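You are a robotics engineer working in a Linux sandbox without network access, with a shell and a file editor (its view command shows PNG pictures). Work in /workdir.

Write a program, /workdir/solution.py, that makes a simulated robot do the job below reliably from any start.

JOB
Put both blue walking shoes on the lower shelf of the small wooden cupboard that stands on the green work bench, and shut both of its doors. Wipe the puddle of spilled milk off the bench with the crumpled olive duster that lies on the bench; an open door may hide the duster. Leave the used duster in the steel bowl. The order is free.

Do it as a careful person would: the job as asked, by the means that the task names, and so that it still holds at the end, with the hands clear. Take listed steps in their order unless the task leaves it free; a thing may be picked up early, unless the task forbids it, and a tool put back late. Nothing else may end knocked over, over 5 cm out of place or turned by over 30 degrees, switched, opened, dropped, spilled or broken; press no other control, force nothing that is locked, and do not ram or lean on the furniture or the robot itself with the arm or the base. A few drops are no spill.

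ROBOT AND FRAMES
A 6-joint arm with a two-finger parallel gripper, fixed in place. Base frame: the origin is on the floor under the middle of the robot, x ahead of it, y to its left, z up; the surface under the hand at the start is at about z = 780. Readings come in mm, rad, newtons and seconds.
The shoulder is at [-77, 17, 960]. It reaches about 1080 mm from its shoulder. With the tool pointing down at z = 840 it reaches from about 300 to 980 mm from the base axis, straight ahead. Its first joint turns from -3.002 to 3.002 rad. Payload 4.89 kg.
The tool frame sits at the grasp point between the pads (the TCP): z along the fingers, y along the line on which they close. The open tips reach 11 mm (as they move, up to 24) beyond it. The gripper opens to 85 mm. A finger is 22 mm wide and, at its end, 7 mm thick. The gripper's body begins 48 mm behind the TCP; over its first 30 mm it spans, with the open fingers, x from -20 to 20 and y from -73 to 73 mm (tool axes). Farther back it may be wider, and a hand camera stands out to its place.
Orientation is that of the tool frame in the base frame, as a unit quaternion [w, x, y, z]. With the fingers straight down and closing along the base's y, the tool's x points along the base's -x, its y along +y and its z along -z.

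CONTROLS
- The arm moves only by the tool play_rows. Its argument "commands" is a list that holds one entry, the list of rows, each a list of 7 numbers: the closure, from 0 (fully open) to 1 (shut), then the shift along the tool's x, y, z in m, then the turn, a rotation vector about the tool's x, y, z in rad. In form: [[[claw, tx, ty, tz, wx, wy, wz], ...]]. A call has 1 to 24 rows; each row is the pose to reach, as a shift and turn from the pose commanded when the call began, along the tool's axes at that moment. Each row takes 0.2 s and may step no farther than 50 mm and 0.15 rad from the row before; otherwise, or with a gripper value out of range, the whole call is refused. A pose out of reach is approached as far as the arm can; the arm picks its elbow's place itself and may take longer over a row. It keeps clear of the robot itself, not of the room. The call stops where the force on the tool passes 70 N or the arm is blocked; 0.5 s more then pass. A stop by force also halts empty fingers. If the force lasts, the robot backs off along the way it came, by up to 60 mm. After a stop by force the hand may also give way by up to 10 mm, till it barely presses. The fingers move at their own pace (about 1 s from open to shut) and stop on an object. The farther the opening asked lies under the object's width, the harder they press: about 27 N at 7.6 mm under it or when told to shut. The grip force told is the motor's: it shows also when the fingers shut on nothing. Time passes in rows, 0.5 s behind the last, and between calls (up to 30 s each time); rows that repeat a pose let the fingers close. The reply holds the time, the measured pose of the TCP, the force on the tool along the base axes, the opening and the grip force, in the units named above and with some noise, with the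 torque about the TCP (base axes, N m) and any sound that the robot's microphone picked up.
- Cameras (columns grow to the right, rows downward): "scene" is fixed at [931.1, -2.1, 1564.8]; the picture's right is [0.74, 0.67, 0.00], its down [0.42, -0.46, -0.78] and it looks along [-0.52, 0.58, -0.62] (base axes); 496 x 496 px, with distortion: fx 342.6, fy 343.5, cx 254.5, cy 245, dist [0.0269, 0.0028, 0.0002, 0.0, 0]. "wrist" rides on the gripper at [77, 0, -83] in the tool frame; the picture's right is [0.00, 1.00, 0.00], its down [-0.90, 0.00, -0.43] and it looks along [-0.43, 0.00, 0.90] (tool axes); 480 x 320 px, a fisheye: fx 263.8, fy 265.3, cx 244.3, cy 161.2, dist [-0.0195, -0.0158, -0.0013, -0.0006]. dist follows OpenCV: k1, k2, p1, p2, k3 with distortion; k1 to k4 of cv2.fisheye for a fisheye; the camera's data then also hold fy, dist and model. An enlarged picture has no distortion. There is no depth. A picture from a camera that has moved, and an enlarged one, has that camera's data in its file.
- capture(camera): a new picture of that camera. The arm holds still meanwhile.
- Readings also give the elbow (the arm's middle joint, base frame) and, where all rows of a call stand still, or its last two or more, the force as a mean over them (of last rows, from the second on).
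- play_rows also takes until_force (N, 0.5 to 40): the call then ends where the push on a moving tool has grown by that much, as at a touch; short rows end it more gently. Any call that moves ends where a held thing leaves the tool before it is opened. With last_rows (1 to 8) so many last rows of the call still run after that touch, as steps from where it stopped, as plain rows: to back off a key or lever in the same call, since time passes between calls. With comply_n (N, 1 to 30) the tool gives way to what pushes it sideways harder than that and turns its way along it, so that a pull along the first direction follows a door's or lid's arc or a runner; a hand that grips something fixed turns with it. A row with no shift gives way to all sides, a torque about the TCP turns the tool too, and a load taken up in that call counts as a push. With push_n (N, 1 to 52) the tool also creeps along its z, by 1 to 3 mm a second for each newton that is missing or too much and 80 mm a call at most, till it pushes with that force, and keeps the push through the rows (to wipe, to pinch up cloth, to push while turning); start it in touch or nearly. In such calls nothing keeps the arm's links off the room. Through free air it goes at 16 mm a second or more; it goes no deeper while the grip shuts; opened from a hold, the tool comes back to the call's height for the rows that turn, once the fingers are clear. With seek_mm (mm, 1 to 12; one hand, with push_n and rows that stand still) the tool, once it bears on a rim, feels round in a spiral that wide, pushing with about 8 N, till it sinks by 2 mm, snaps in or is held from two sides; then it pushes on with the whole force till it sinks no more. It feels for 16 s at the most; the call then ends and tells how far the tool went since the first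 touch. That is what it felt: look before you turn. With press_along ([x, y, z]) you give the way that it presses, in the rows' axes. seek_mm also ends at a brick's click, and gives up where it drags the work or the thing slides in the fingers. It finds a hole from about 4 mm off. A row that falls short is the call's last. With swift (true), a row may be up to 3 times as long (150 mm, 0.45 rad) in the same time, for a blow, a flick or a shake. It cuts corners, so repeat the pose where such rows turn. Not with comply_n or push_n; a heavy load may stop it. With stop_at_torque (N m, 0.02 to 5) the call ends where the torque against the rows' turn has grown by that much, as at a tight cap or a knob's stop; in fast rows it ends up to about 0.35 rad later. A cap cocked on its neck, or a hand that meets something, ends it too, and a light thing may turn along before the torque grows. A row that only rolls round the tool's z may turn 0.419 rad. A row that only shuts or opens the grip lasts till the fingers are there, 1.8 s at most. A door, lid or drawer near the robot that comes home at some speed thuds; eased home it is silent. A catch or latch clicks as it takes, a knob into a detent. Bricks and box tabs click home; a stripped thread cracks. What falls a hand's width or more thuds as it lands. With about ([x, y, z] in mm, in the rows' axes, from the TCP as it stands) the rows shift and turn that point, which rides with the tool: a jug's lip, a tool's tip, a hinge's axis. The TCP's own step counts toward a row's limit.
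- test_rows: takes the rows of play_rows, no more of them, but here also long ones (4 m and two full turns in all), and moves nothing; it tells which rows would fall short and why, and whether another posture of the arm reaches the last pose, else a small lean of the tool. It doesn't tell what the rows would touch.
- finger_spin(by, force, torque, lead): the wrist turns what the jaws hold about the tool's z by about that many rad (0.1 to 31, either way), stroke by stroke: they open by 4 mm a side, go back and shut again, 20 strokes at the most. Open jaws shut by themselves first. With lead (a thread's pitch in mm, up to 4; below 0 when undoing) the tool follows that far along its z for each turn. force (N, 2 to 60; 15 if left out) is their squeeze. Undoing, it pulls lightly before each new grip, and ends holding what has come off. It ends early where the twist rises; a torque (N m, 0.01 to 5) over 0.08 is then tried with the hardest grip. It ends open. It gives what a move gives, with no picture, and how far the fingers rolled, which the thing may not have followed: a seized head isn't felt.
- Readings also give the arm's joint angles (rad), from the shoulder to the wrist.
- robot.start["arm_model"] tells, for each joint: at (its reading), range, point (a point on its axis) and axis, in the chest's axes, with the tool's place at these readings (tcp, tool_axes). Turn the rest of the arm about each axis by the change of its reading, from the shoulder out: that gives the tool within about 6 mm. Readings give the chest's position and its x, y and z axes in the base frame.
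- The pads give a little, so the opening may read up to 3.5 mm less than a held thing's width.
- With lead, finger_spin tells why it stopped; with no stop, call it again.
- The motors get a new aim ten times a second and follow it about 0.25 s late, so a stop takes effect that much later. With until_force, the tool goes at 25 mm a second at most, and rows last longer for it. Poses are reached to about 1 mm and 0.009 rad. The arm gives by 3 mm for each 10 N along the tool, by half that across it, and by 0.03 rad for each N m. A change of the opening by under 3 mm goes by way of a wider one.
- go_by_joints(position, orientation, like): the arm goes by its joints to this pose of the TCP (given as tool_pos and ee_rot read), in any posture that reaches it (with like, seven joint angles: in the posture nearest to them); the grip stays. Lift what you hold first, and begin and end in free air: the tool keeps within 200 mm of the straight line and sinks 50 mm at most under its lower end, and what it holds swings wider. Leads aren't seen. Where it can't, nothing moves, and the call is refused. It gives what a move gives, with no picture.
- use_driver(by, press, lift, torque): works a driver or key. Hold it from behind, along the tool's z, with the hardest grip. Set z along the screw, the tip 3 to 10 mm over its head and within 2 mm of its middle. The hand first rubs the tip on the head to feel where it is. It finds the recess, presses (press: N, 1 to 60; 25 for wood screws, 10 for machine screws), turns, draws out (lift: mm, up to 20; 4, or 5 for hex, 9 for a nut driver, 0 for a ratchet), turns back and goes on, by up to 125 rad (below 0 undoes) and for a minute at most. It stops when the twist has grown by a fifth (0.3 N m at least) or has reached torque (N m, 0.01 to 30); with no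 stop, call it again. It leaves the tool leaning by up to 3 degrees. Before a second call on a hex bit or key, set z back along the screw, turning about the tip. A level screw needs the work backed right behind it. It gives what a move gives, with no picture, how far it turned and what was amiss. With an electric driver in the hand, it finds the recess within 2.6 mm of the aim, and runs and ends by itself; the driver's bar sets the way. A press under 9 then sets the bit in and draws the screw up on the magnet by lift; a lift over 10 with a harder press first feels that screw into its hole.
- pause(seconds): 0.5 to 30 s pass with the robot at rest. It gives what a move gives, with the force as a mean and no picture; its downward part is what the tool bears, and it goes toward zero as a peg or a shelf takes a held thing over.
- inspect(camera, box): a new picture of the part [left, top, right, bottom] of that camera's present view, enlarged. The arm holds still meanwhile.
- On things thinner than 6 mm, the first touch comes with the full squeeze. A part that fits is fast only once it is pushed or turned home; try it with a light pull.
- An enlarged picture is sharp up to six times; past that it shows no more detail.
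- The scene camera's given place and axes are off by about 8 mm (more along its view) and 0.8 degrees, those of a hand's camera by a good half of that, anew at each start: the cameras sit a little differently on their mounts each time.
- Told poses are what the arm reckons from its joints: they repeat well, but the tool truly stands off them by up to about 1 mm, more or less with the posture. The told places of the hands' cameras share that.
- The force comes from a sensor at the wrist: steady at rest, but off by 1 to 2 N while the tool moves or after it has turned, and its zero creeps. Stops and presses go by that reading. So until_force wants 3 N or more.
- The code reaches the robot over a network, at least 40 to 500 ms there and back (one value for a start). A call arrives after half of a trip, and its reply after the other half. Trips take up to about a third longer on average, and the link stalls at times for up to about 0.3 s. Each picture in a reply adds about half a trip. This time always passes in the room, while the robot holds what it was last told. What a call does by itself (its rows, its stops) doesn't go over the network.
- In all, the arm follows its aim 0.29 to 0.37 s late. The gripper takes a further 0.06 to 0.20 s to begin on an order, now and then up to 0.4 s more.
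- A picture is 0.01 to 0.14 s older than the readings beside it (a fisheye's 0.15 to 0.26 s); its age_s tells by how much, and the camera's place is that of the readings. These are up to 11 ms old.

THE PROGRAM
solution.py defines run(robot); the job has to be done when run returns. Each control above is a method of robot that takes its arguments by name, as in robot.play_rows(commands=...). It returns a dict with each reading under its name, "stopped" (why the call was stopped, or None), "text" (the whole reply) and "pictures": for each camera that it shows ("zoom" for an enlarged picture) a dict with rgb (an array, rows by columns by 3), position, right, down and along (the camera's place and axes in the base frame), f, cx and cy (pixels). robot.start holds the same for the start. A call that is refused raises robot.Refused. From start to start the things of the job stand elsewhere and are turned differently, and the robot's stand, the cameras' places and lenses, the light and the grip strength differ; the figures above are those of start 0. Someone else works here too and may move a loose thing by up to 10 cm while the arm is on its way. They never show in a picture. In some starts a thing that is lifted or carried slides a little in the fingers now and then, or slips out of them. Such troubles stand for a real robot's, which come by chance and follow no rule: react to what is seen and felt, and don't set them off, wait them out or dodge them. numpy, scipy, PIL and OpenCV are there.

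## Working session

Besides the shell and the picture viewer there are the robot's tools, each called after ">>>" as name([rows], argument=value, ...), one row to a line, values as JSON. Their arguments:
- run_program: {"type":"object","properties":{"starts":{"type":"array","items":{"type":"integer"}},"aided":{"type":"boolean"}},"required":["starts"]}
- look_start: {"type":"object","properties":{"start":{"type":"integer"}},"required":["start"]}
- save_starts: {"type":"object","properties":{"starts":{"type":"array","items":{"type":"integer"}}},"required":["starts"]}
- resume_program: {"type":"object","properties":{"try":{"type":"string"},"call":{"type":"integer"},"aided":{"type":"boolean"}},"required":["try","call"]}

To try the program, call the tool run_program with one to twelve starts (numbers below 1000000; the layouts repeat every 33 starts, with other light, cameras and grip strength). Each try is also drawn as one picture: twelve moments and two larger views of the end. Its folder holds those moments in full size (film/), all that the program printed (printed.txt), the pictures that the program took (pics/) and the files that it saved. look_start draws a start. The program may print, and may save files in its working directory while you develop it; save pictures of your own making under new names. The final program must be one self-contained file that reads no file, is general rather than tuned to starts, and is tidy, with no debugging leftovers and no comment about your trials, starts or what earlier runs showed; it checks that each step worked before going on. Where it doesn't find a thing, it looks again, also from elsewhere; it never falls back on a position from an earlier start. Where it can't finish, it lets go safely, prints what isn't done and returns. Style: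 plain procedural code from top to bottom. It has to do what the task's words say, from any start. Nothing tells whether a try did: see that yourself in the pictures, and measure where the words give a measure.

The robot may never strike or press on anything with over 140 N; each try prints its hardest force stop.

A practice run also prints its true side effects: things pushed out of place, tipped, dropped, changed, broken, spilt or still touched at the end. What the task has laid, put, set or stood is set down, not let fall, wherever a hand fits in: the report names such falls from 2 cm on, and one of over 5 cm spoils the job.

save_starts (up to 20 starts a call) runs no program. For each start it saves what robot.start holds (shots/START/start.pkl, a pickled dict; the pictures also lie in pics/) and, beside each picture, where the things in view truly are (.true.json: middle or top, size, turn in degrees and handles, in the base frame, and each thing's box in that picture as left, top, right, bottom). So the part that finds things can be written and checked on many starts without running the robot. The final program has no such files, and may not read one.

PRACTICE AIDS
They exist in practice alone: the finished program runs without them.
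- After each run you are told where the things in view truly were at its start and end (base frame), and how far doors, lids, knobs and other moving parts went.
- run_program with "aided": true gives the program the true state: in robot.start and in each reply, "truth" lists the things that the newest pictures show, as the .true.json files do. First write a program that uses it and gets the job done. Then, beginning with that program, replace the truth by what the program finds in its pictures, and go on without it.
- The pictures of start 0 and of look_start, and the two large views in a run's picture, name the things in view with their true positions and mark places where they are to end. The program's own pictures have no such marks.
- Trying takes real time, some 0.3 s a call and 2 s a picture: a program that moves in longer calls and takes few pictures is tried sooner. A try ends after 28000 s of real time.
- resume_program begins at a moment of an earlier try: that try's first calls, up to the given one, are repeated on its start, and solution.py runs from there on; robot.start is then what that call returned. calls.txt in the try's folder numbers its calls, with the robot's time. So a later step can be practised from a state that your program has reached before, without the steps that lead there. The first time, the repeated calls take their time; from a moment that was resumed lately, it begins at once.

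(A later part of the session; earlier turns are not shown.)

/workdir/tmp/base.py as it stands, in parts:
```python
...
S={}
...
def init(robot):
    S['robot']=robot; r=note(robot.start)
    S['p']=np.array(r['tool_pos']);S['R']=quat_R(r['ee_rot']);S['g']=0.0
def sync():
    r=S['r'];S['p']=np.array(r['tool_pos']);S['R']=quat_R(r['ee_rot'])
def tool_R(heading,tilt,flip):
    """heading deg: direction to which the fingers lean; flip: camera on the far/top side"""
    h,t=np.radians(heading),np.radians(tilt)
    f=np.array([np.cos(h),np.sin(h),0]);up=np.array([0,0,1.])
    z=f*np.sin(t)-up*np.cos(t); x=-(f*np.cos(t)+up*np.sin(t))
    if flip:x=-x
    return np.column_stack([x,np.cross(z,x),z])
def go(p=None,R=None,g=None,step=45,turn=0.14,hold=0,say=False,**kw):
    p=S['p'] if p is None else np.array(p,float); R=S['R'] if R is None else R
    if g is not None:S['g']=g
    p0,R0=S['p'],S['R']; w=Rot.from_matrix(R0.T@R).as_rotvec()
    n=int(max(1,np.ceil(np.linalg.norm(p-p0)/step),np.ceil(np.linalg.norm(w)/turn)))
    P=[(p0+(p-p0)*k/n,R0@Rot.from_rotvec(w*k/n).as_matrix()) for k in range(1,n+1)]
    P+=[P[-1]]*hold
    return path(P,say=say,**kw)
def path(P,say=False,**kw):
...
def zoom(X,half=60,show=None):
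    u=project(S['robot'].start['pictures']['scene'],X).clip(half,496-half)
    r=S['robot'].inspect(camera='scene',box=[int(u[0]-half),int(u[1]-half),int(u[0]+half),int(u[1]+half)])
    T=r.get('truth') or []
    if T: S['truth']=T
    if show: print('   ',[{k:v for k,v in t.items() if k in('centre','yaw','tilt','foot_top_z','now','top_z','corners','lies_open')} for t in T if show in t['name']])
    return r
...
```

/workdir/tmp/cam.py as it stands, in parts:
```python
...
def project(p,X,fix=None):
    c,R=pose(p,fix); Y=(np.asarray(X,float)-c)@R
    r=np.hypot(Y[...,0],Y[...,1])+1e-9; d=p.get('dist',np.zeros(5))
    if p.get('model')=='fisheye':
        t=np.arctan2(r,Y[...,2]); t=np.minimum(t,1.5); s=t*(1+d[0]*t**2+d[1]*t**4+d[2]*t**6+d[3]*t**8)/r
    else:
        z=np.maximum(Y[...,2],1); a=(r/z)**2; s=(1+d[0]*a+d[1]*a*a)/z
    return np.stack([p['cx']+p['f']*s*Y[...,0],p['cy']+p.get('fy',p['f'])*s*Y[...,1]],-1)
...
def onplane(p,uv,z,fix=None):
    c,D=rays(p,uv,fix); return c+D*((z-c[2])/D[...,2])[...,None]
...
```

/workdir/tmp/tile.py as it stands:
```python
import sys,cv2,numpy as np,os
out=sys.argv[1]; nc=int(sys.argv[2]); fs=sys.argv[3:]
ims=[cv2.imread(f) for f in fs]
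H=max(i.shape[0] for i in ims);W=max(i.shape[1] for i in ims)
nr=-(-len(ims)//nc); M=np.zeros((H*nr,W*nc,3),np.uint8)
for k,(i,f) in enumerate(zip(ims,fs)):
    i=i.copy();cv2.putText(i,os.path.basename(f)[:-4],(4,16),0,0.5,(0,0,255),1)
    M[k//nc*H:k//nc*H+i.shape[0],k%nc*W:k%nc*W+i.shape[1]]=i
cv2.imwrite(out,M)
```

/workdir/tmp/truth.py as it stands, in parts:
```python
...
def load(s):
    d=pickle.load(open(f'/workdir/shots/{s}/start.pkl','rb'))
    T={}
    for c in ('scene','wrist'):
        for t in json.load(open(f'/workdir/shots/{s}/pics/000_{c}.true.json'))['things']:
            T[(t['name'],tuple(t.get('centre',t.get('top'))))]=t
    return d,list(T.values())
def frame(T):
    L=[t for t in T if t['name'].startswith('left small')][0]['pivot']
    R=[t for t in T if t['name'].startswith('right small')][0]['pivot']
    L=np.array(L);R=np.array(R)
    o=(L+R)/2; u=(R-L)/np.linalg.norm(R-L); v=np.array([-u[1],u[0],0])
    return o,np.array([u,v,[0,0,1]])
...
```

View /workdir/tmp/a.png

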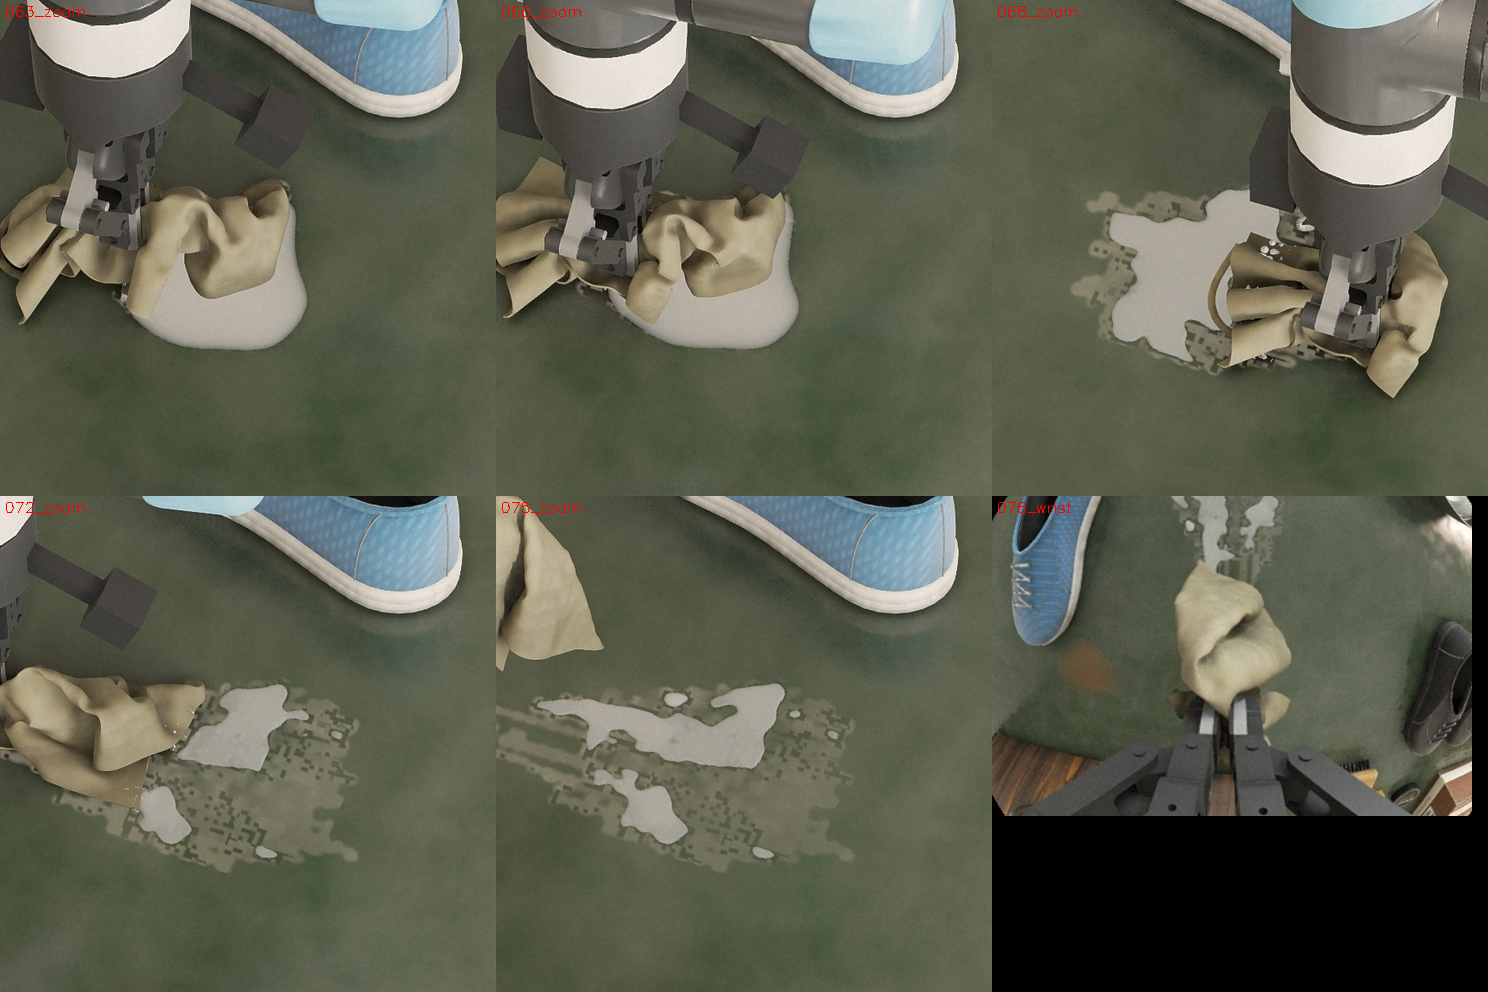

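```bash
cd /workdir; tail -2 runs/007_start3/calls.txt
cat tmp/base.py > solution.py; cat >> solution.py <<'E'
def run(robot):
    init(robot); S['g']=1.0
    o=np.array([924,-80,0.]);yaw=-90;A=Rot.from_euler('z',yaw,degrees=True).as_matrix()
    W=lambda u,v,z:o+A@np.array([u,v,z])
    Z=np.array([0,0,1.])
    r=robot.capture(camera='scene'); robot.start['pictures']=r['pictures']
    R=tool_R(yaw+90,0,False)
    c=W(-245,-390,780)
    go(c+Z*170,R); 
    zoom(c,50,'olive')
    for rep in range(4):
        go(c+Z*170,R); sync()
        go(c+Z*40,step=25); sync()
        go(c+Z*15,step=8,until_force=4); sync()
        h=S['p'][2]-780
        P=[]; a=0
        while a<6*np.pi:
            rad=min(12+a*3.2,50); P.append((c+Z*h+rad*np.array([np.cos(a),np.sin(a),0]),R)); a+=min(0.6,12/rad)
        for i in range(0,len(P),24):
            path([(np.r_[p[:2],S['p'][2]],R) for p,_ in P[i:i+24]],push_n=4); sync()
        go(S['p']+Z*140,step=25); sync()
        go(c+Z*170+A@[0,150,0],R); sync()
        zoom(c,50,'olive')
    robot.capture(camera='wrist')
E
```

```text
59 106.4 s inspect
60 107.2 s capture
```

>>> resume_program(try="006_start3", call=46, aided=true)

```text
start 3: the program ran to its end; ended at 196 s after 40 calls; force stops 0; side effects: bench rag is still touched; picture: runs/008_start3/film.png
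truly, at the start (base frame, mm): walking shoe middle [585.0, -29.0, 819.0], turned -22.0 degrees; small cupboard lower shelf top [1125.0, -80.0, 798.0], turned -90.0 degrees; walking shoe middle [537.0, -319.0, 819.0], turned -22.0 degrees; left small cupboard door middle [794.0, 202.0, 1002.0], turned to 95.0 degrees (shut 0.0, open 112.0); right small cupboard door middle [795.0, -327.0, 1002.0], turned to 80.0 degrees (shut 0.0, open 112.0); olive duster middle [756.0, 334.0, 793.0], its own corners [[818.0, 396.0, 781.0], [699.0, 375.0, 782.0], [699.0, 305.0, 782.0], [820.0, 299.0, 782.0]], 36% lying open; steel water bowl middle [453.0, 424.0, 813.0], turned -79.0 degrees
truly, at the end (base frame, mm): walking shoe middle [585.0, -29.0, 819.0], turned -22.0 degrees; walking shoe middle [537.0, -319.0, 819.0], turned -22.0 degrees; left small cupboard door middle [924.0, 59.0, 1002.0], turned to -0.0 degrees (shut 0.0, open 112.0); right small cupboard door middle [924.0, -219.0, 1002.0], turned to -0.0 degrees (shut 0.0, open 112.0); olive duster middle [678.0, 162.0, 908.0], its own corners [[671.0, 188.0, 883.0], [636.0, 166.0, 864.0], [665.0, 132.0, 825.0], [724.0, 189.0, 882.0]], 13% lying open; steel water bowl middle [453.0, 424.0, 813.0], turned -79.0 degrees; tie of the olive duster middle [707.0, 196.0, 853.0]; middle bench drawer middle [556.0, 220.0, 662.0], slid to 0.0 (shut 0.0, open 330.0); dark shoe brush middle [930.0, 330.0, 799.0], turned -84.0 degrees; school shoe middle [771.0, 475.0, 815.0], turned 4.0 degrees
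truly, parts that move: left small cupboard door turns from 0 (shut) to 112 (open) degrees: 95 at the start, -0 to 95 on the way, -0 at the end; right small cupboard door turns from 0 (shut) to 112 (open) degrees: 80 at the start, -0 to 80 on the way, -0 at the end; middle bench drawer slides from 0 (shut) to 330 (open) mm: 0 at the start, 0 to 0 on the way, 0 at the end
 945.2] err [-0.6  0.2 -0.8] [ 0.004 -0.002  0.   ] F [0.6, -0.2, -0.7] T [0.06, 0.09, -0.03] w 4.8 9.8 q [0.05 0.21 0.   1.87 2.08 1.57 0.06]  [] []
t 167.8 pos [683.7, 165.0, 949.5] err [-0.3  0.  -0.5] [-0.002  0.002 -0.004] F [-0.6, -1.0, -0.1] T [0.15, -0.12, 0.01] w 4.8 10.1 q [0.05 0.42 0.   1.56 1.98 1.57 0.05]  [] []
    [{'centre': [679.0, 161.0, 908.0], 'corners': [[730.0, 148.0, 901.0], [697.0, 204.0, 904.0], [637.0, 175.0, 889.0], [641.0, 115.0, 851.0]], 'top_z': 955.0, 'lies_open': 0.13}, {'centre': [721.0, 189.0, 850.0], 'corners': [[742.0, 186.0, 851.0], [686.0, 193.0, 853.0], [686.0, 193.0, 853.0], [741.0, 186.0, 856.0]], 'top_z': 890.0}]
t 170.4 pos [534.0, 164.4, 949.6] err [ 0.  -0.6 -0.4] [-0.002 -0.004  0.006] F [0.5, 0.4, 0.2] T [-0.05, 0.09, -0.03] w 4.8 9.8 q [0.06 0.1  0.   1.98 2.08 1.57 0.06]  [] []
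t 172.8 pos [533.8, 165.4, 820.1] err [-0.2  0.4  0.1] [-0.     0.006 -0.   ] F [0.6, -0.2, 0.3] T [0.01, 0.07, 0.03] w 4.8 9.6 q [0.07 0.32 0.   2.13 2.44 1.57 0.06]  [] []
t 174.8 pos [534.3, 165.5, 807.2] err [ 0.3  0.5 12.2] [0. 0. 0.] F [-0.3, -0.4, 1.8] T [0.03, 0.01, -0.01] w 4.8 9.5 q [0.07 0.35 0.   2.13 2.48 1.57 0.06] stopped in row 4: the force on the tool changed by as much as was asked; the commanded pos [] ['stopped in row 4']
t 180.7 pos [493.8, 150.6, 806.3] err [ 0.3  0.9 -0.9] [ 0.008 -0.004 -0.004] F [-0.1, 2.6, 5.3] T [0.08, -0.02, -0.02] w 4.8 9.6 q [0.03 0.27 0.   2.26 2.54 1.56 0.04]  [] []
t 186.6 pos [483.9, 165.6, 806.6] err [-0.1  0.4  0.3] [ 0.    -0.002  0.006] F [0.3, 1.7, 2.7] T [0.0, 0.0, -0.04] w 4.8 9.8 q [0.07 0.26 0.   2.27 2.53 1.57 0.07]  [] []
t 190.4 pos [583.8, 161.0, 806.2] err [-0.2 -2.7 -0.4] [-0.008  0.006 -0.002] F [-0.5, -2.6, 3.6] T [0.05, -0.01, -0.02] w 4.8 9.8 q [0.05 0.43 0.   2.   2.43 1.58 0.06]  [] []
t 192.7 pos [583.1, 161.5, 945.7] err [-0.7  0.5 -0.5] [ 0.004 -0.002 -0.   ] F [0.0, -0.2, -0.7] T [0.02, 0.0, -0.04] w 4.8 9.3 q [0.05 0.21 0.   1.86 2.07 1.57 0.06]  [] []
t 194.4 pos [684.1, 165.1, 949.7] err [ 0.1  0.1 -0.3] [-0.002  0.002 -0.002] F [-0.1, -0.4, -1.0] T [0.05, -0.02, -0.01] w 4.8 10.2 q [0.05 0.42 0.   1.56 1.98 1.57 0.05]  [] []
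    [{'centre': [678.0, 162.0, 908.0], 'corners': [[729.0, 158.0, 908.0], [693.0, 203.0, 904.0], [630.0, 167.0, 874.0], [652.0, 111.0, 857.0]], 'top_z': 955.0, 'lies_open': 0.13}, {'centre': [704.0, 197.0, 853.0], 'corners': [[705.0, 176.0, 860.0], [703.0, 232.0, 861.0], [703.0, 232.0, 861.0], [705.0, 176.0, 855.0]], 'top_z': 893.0}]
```

```bash
cd /workdir; D=$(ls -d runs/* | tail -1); python3 tmp/tile.py tmp/a.png 3 $(ls $D/pics/*zoom.png | tail -5) $(ls $D/pics/*wrist.png | tail -1); tail -1 $D/calls.txt
```

```text
86 195.7 s capture
```

View /workdir/tmp/a.png

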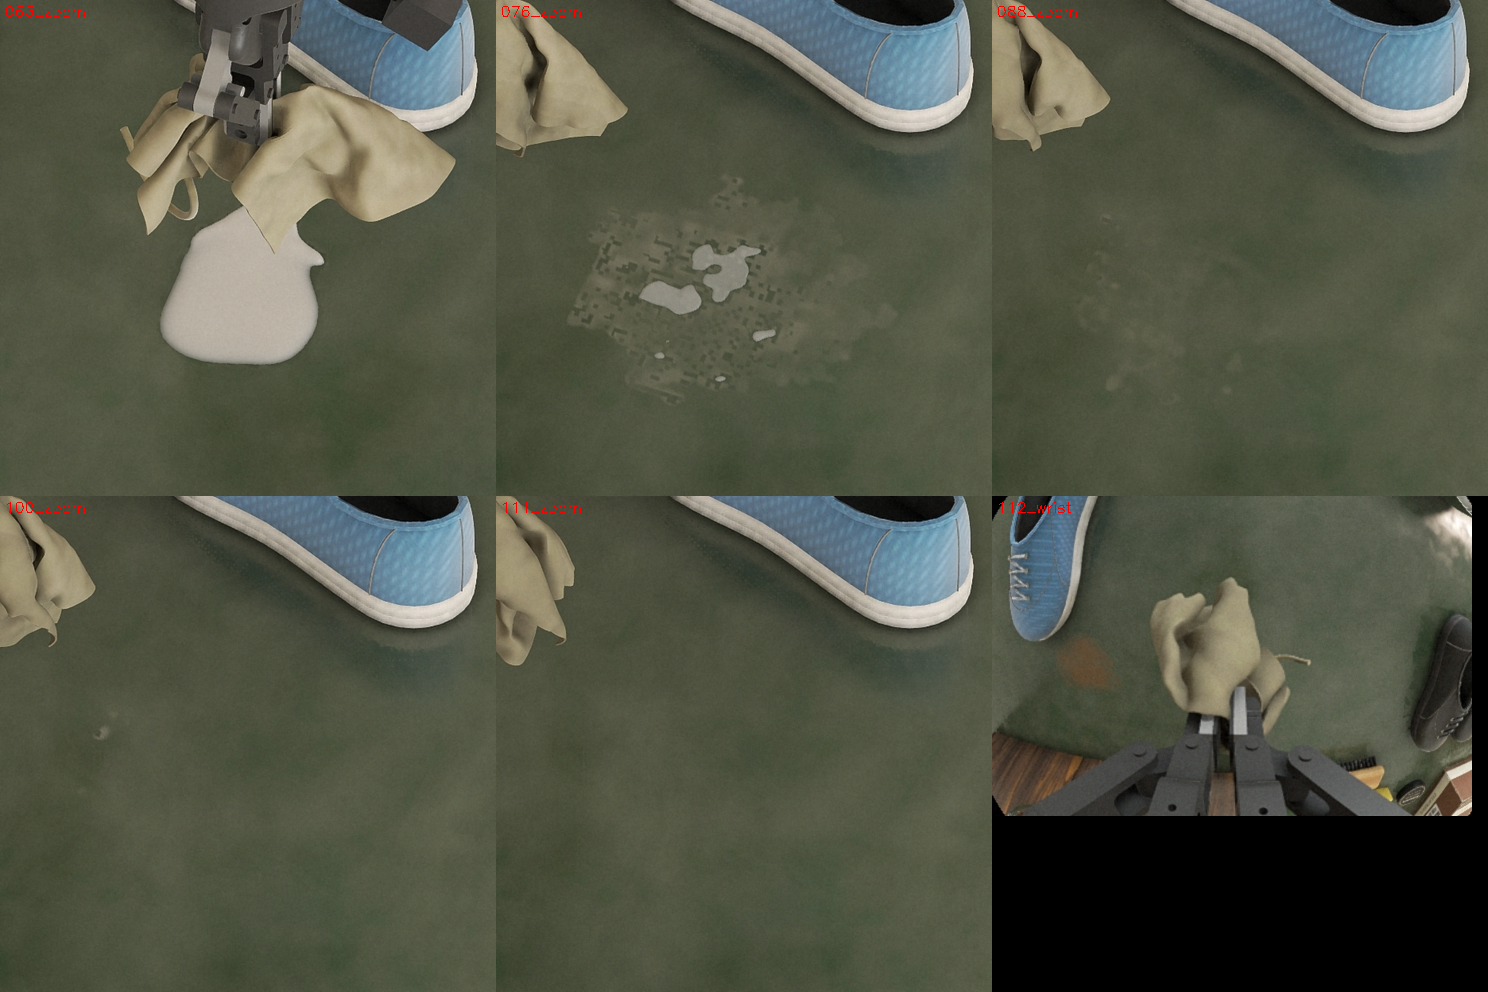

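```bash
cd /workdir; cat > tmp/stand.py <<'E'
import sys; sys.path.insert(0,'tmp')
from cam import *
import truth, itertools, pickle
def box(lo,hi):
    C=np.array(list(itertools.product(*zip(lo,hi))),float)
    E=[(i,j) for i in range(8) for j in range(i) if bin(i^j).count('1')==1]
    return [np.linspace(C[i],C[j],20) for i,j in E]
L=box([-200,-150,760],[150,150,797])+[np.linspace([-150,-100,797],[-150,-100,1600],20),np.linspace([60,0,797],[60,0,1000],20)]
ims=[]
for s in (15,2,13,20,26,28,18,6):
    d,T=truth.load(s); p=d['pictures']['scene']; im=(255*(p['rgb']/255.)**0.7).astype(np.uint8)
    for l in L: cv2.polylines(im,[np.int32(project(p,l)*16)],False,(0,255,255),1,cv2.LINE_AA,4)
    ims.append(im)
cv2.imwrite('tmp/a.png',np.vstack([np.hstack(ims[:4]),np.hstack(ims[4:])])[...,::-1])
for s in range(0,40,3):
    d,T=truth.load(s); print(s,d['joint angles'],d['width'],d['pictures']['wrist']['f'],d['pictures']['wrist']['cx'],d['pictures']['wrist']['cy'],d['pictures']['wrist']['rgb'].shape, (Rot.from_quat(np.roll(d['ee_rot'],-1)).as_matrix().T@(d['pictures']['wrist']['position']-d['tool_pos'])).round(1))
E
python3 tmp/stand.py
```

```text
0 [1.447, -0.07, 0.0, 1.55, 1.48, 1.571, 1.447] 85.0 263.8 244.3 161.2 (320, 480, 3) [ 76.8  -0.8 -84.4]
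3 [-0.389, 0.115, 0.0, 1.475, 1.588, 1.571, -0.391] 85.2 263.8 244.3 161.2 (320, 480, 3) [ 76.9   0.4 -83.8]
6 [-0.272, -0.082, 0.0, 1.508, 1.426, 1.571, -0.272] 85.1 263.8 244.3 161.2 (320, 480, 3) [ 77.4   0.  -84.3]
9 [-0.855, -0.033, 0.0, 1.609, 1.576, 1.571, -0.855] 85.3 263.8 244.3 161.2 (320, 480, 3) [ 76.8  -0.6 -84.1]
12 [-0.579, -0.014, 0.0, 1.51, 1.496, 1.569, -0.579] 85.0 263.8 244.3 161.2 (320, 480, 3) [ 76.6   0.3 -83.7]
15 [-0.656, -0.012, 0.0, 1.541, 1.529, 1.571, -0.656] 85.2 263.8 244.3 161.2 (320, 480, 3) [ 77.3  -0.6 -84.3]
18 [-1.058, -0.232, 0.0, 1.672, 1.44, 1.571, -1.058] 85.2 263.8 244.3 161.2 (320, 480, 3) [ 77.2   0.1 -84. ]
21 [0.972, -0.127, 0.0, 1.529, 1.401, 1.571, 0.972] 85.3 263.8 244.3 161.2 (320, 480, 3) [ 76.6   0.7 -84. ]
24 [-0.805, 0.002, 0.0, 1.468, 1.468, 1.571, -0.805] 85.2 263.8 244.3 161.2 (320, 480, 3) [ 76.8  -0.1 -84.1]
27 [0.806, -0.15, 0.0, 1.578, 1.428, 1.573, 0.806] 85.2 263.8 244.3 161.2 (320, 480, 3) [ 77.2  -0.8 -84.2]
30 [-0.3, -0.11, 0.0, 1.656, 1.548, 1.571, -0.3] 85.2 263.8 244.3 161.2 (320, 480, 3) [ 77.4   0.4 -84.2]
33 [0.447, -0.01, 0.0, 1.559, 1.548, 1.571, 0.447] 85.1 263.8 244.3 161.2 (320, 480, 3) [ 77.    0.5 -84.3]
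36 [0.618, -0.168, 0.0, 1.562, 1.396, 1.571, 0.618] 85.2 263.8 244.3 161.2 (320, 480, 3) [ 77.2  -0.3 -84.5]
39 [-0.963, 0.007, 0.0, 1.6, 1.609, 1.574, -0.963] 85.2 263.8 244.3 161.2 (320, 480, 3) [ 76.4  -0.6 -84.2]
```

View /workdir/tmp/a.png

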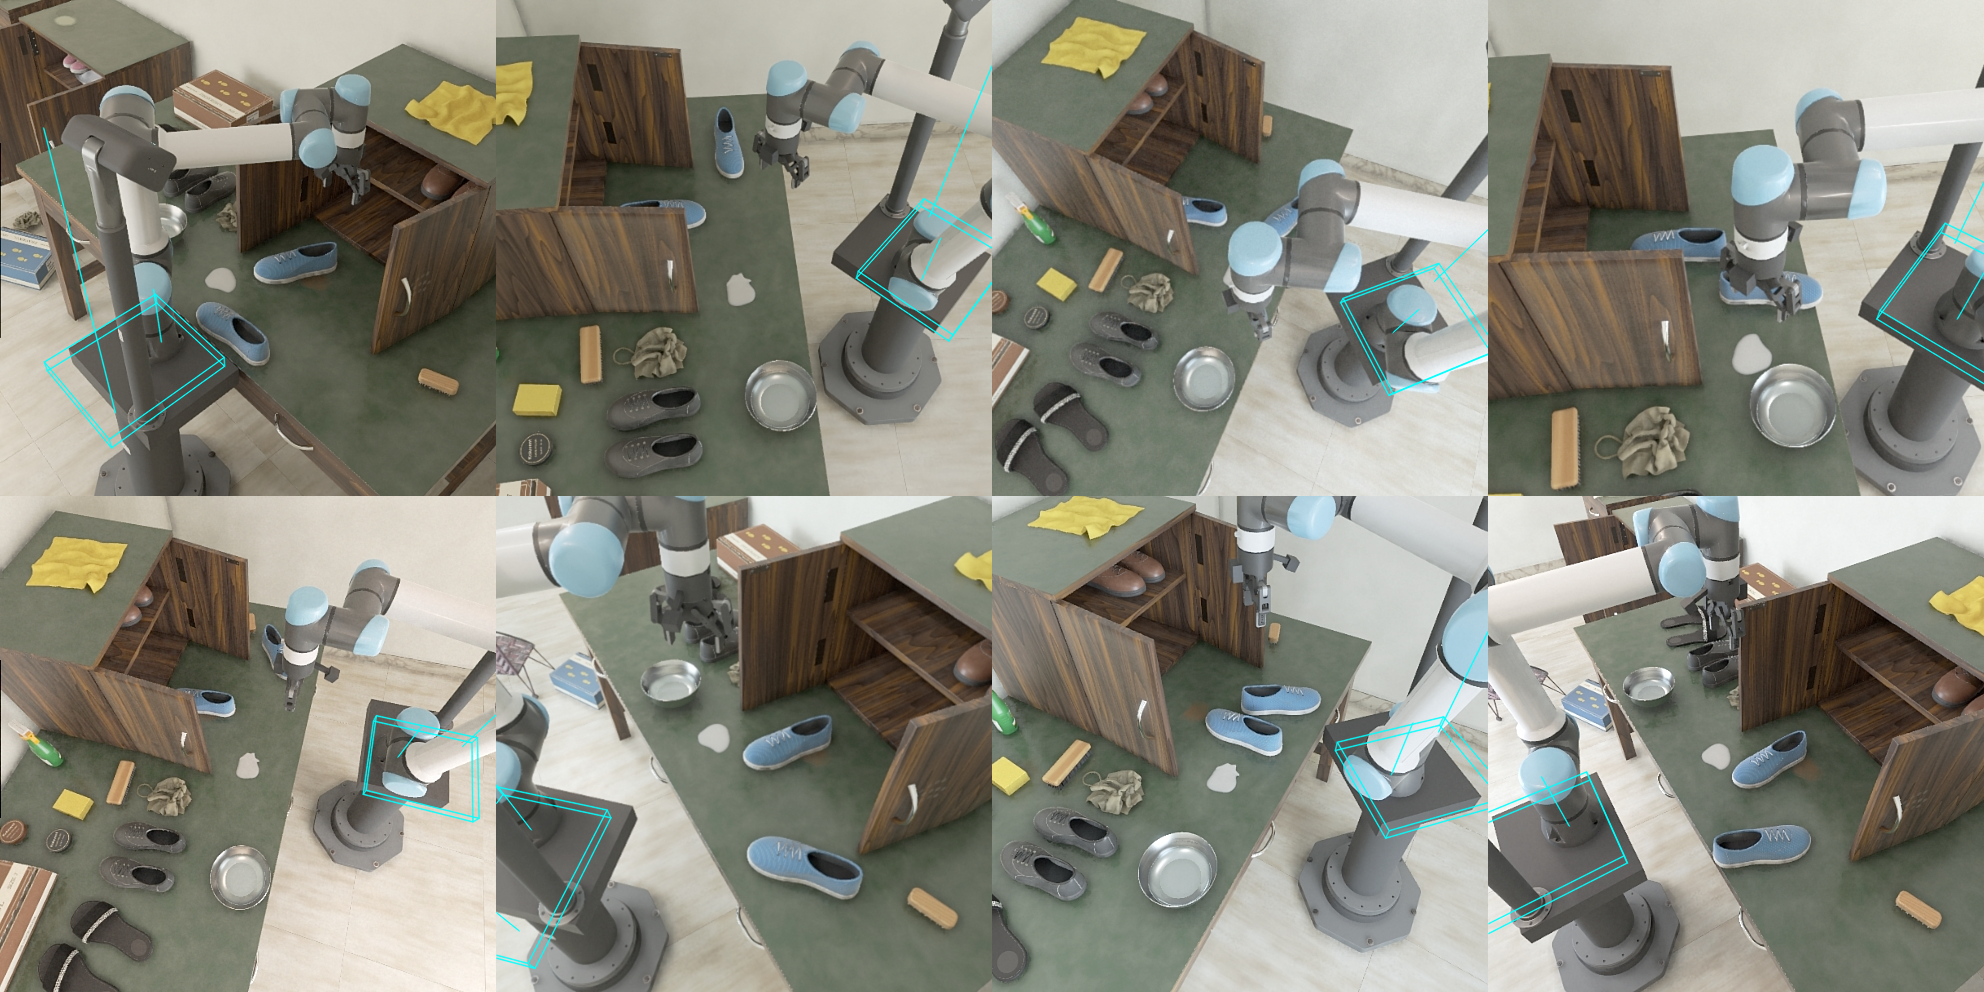

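```bash
cd /workdir; python3 - <<'E'
import sys; sys.path.insert(0,'tmp')
from cam import *
import truth
P={s:truth.load(s)[0]['pictures']['scene'] for s in (15,2,13,20,28,6,26,18)}
for s,uv in {15:(146,415),2:(395,212),13:(418,272),20:(438,245),28:(62,416),6:(42,409)}.items(): print(s,onplane(P[s],np.array(uv),800).round())
print('plate15',onplane(P[15],np.array([[68,347],[238,377],[150,444]]),797).round().tolist())
print('plate26',onplane(P[26],np.array([[368,205],[357,283],[446,303],[449,218]]),797).round().tolist())
print('plate18',onplane(P[18],np.array([[331,235],[407,325],[489,300]]),797).round().tolist())
for z in (1400,1450,1500,1550): print(z,onplane(P[15],np.array([[120,150],[66,128],[172,170]]),z).round().tolist(),onplane(P[2],np.array([465,8]),z).round())
E
```

```text
15 [-100. -158.  800.]
2 [ -87. -195.  800.]
13 [ -94. -153.  800.]
20 [ -96. -153.  800.]
28 [-100. -160.  800.]
6 [ -67. -158.  800.]
plate15 [[-130.0, 150.0, 797.0], [136.0, -222.0, 797.0], [-137.0, -225.0, 797.0]]
plate26 [[185.0, -206.0, 797.0], [182.0, 119.0, 797.0], [-102.0, 113.0, 797.0], [-105.0, -224.0, 797.0]]
plate18 [[171.0, -201.0, 797.0], [113.0, 134.0, 797.0], [-127.0, 129.0, 797.0]]
1400 [[46.0, 25.0, 1400.0], [7.0, 169.0, 1400.0], [84.0, -100.0, 1400.0]] [-212. -230. 1400.]
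1450 [[11.0, -39.0, 1450.0], [-26.0, 96.0, 1450.0], [46.0, -157.0, 1450.0]] [-134. -203. 1450.]
1500 [[-24.0, -104.0, 1500.0], [-59.0, 22.0, 1500.0], [8.0, -214.0, 1500.0]] [ -56. -176. 1500.]
1550 [[-60.0, -169.0, 1550.0], [-91.0, -52.0, 1550.0], [-29.0, -270.0, 1550.0]] [  22. -148. 1550.]
```

```bash
cd /workdir; cat > tmp/col.py <<'E'
import sys; sys.path.insert(0,'tmp')
from cam import *
import truth
ims=[]; rows=[]
def ch(p,X):
    uv=np.round(project(p,X)).astype(int).reshape(-1,2); ok=(uv[:,0]>10)&(uv[:,0]<470)&(uv[:,1]>2)&(uv[:,1]<195)
    if ok.sum()<5: return np.full(3,np.nan)
    return f(p['rgb'][uv[ok,1],uv[ok,0]])
def f(c):
    c=np.median(c.reshape(-1,3).astype(float),0)+8; return np.array([np.log(c[0]/c[1]),np.log(c[2]/c[1]),c[1]-8])
rng=np.random.default_rng(0)
for s in range(40):
    d,T=truth.load(s); o,A=truth.frame(T); p=d['pictures']['wrist']; ims.append(cv2.resize(p['rgb'],(240,160),interpolation=cv2.INTER_AREA))
    W=lambda u,v,z,r,n=200:o+(np.array([u,v,z])+rng.uniform(-1,1,(n,3))*[r[0],r[1],0])@A
    sh=np.vstack([np.array(t['centre'])+70*np.array([np.cos(np.radians(t['yaw'])),np.sin(np.radians(t['yaw'])),0])+rng.uniform(-15,15,(50,3))*[1,1,0] for t in T if t['name']=='walking shoe'])
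    rows.append([f(np.r_[p['rgb'][285:315,30:60],p['rgb'][285:315,420:450]]),ch(p,W(-100,-330,780,(500,200),2000)),ch(p,W(-414,-168,800,(30,30))),ch(p,W(-240,-385,780,(15,15))),ch(p,sh),ch(p,W(0,100,798,(200,60)))])
R=np.array(rows); np.set_printoptions(precision=2,suppress=True,linewidth=200)
for i,n in enumerate(['finger','bench','duster','milk','shoe','shelf']):
    x=R[:,i]; y=x-R[:,1]; y[:,2]=x[:,2]/R[:,1,2]
    print(n,np.isfinite(x[:,0]).sum(),np.nanmin(x,0),np.nanmedian(x,0),np.nanmax(x,0),' vs bench',np.nanmin(y,0),np.nanmedian(y,0),np.nanmax(y,0))
cv2.imwrite('tmp/a.png',np.vstack([np.hstack(ims[i:i+8]) for i in range(0,40,8)])[...,::-1])
E
python3 tmp/col.py 2>/dev/null
```

```text
finger 40 [-0.07 -0.09 25.  ] [ 0.   -0.04 58.5 ] [  0.09   0.05 103.  ]  vs bench [0.05 0.09 0.38] [0.08 0.15 0.8 ] [0.13 0.2  1.4 ]
bench 40 [-0.14 -0.23 51.  ] [-0.09 -0.19 73.  ] [-0.01 -0.11 91.  ]  vs bench [0. 0. 1.] [0. 0. 1.] [0. 0. 1.]
duster 22 [ 0.   -0.44 26.  ] [ 0.07 -0.22 69.  ] [  0.37  -0.06 108.  ]  vs bench [ 0.12 -0.22  0.39] [ 0.14 -0.04  0.99] [0.4  0.14 1.54]
milk 35 [ -0.05  -0.08 128.  ] [  0.01  -0.04 162.  ] [  0.04   0.01 204.  ]  vs bench [0.07 0.12 2.06] [0.09 0.14 2.25] [0.11 0.18 2.75]
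shoe 28 [-0.38  0.02 57.  ] [ -0.29   0.17 103.5 ] [ -0.04   0.25 135.  ]  vs bench [-0.27  0.21  1.07] [-0.21  0.35  1.43] [0.02 0.41 1.82]
shelf 11 [ 0.15 -0.49 19.5 ] [ 0.28 -0.25 27.  ] [ 0.45 -0.17 80.  ]  vs bench [ 0.26 -0.27  0.33] [ 0.37 -0.07  0.38] [0.46 0.02 0.98]
```

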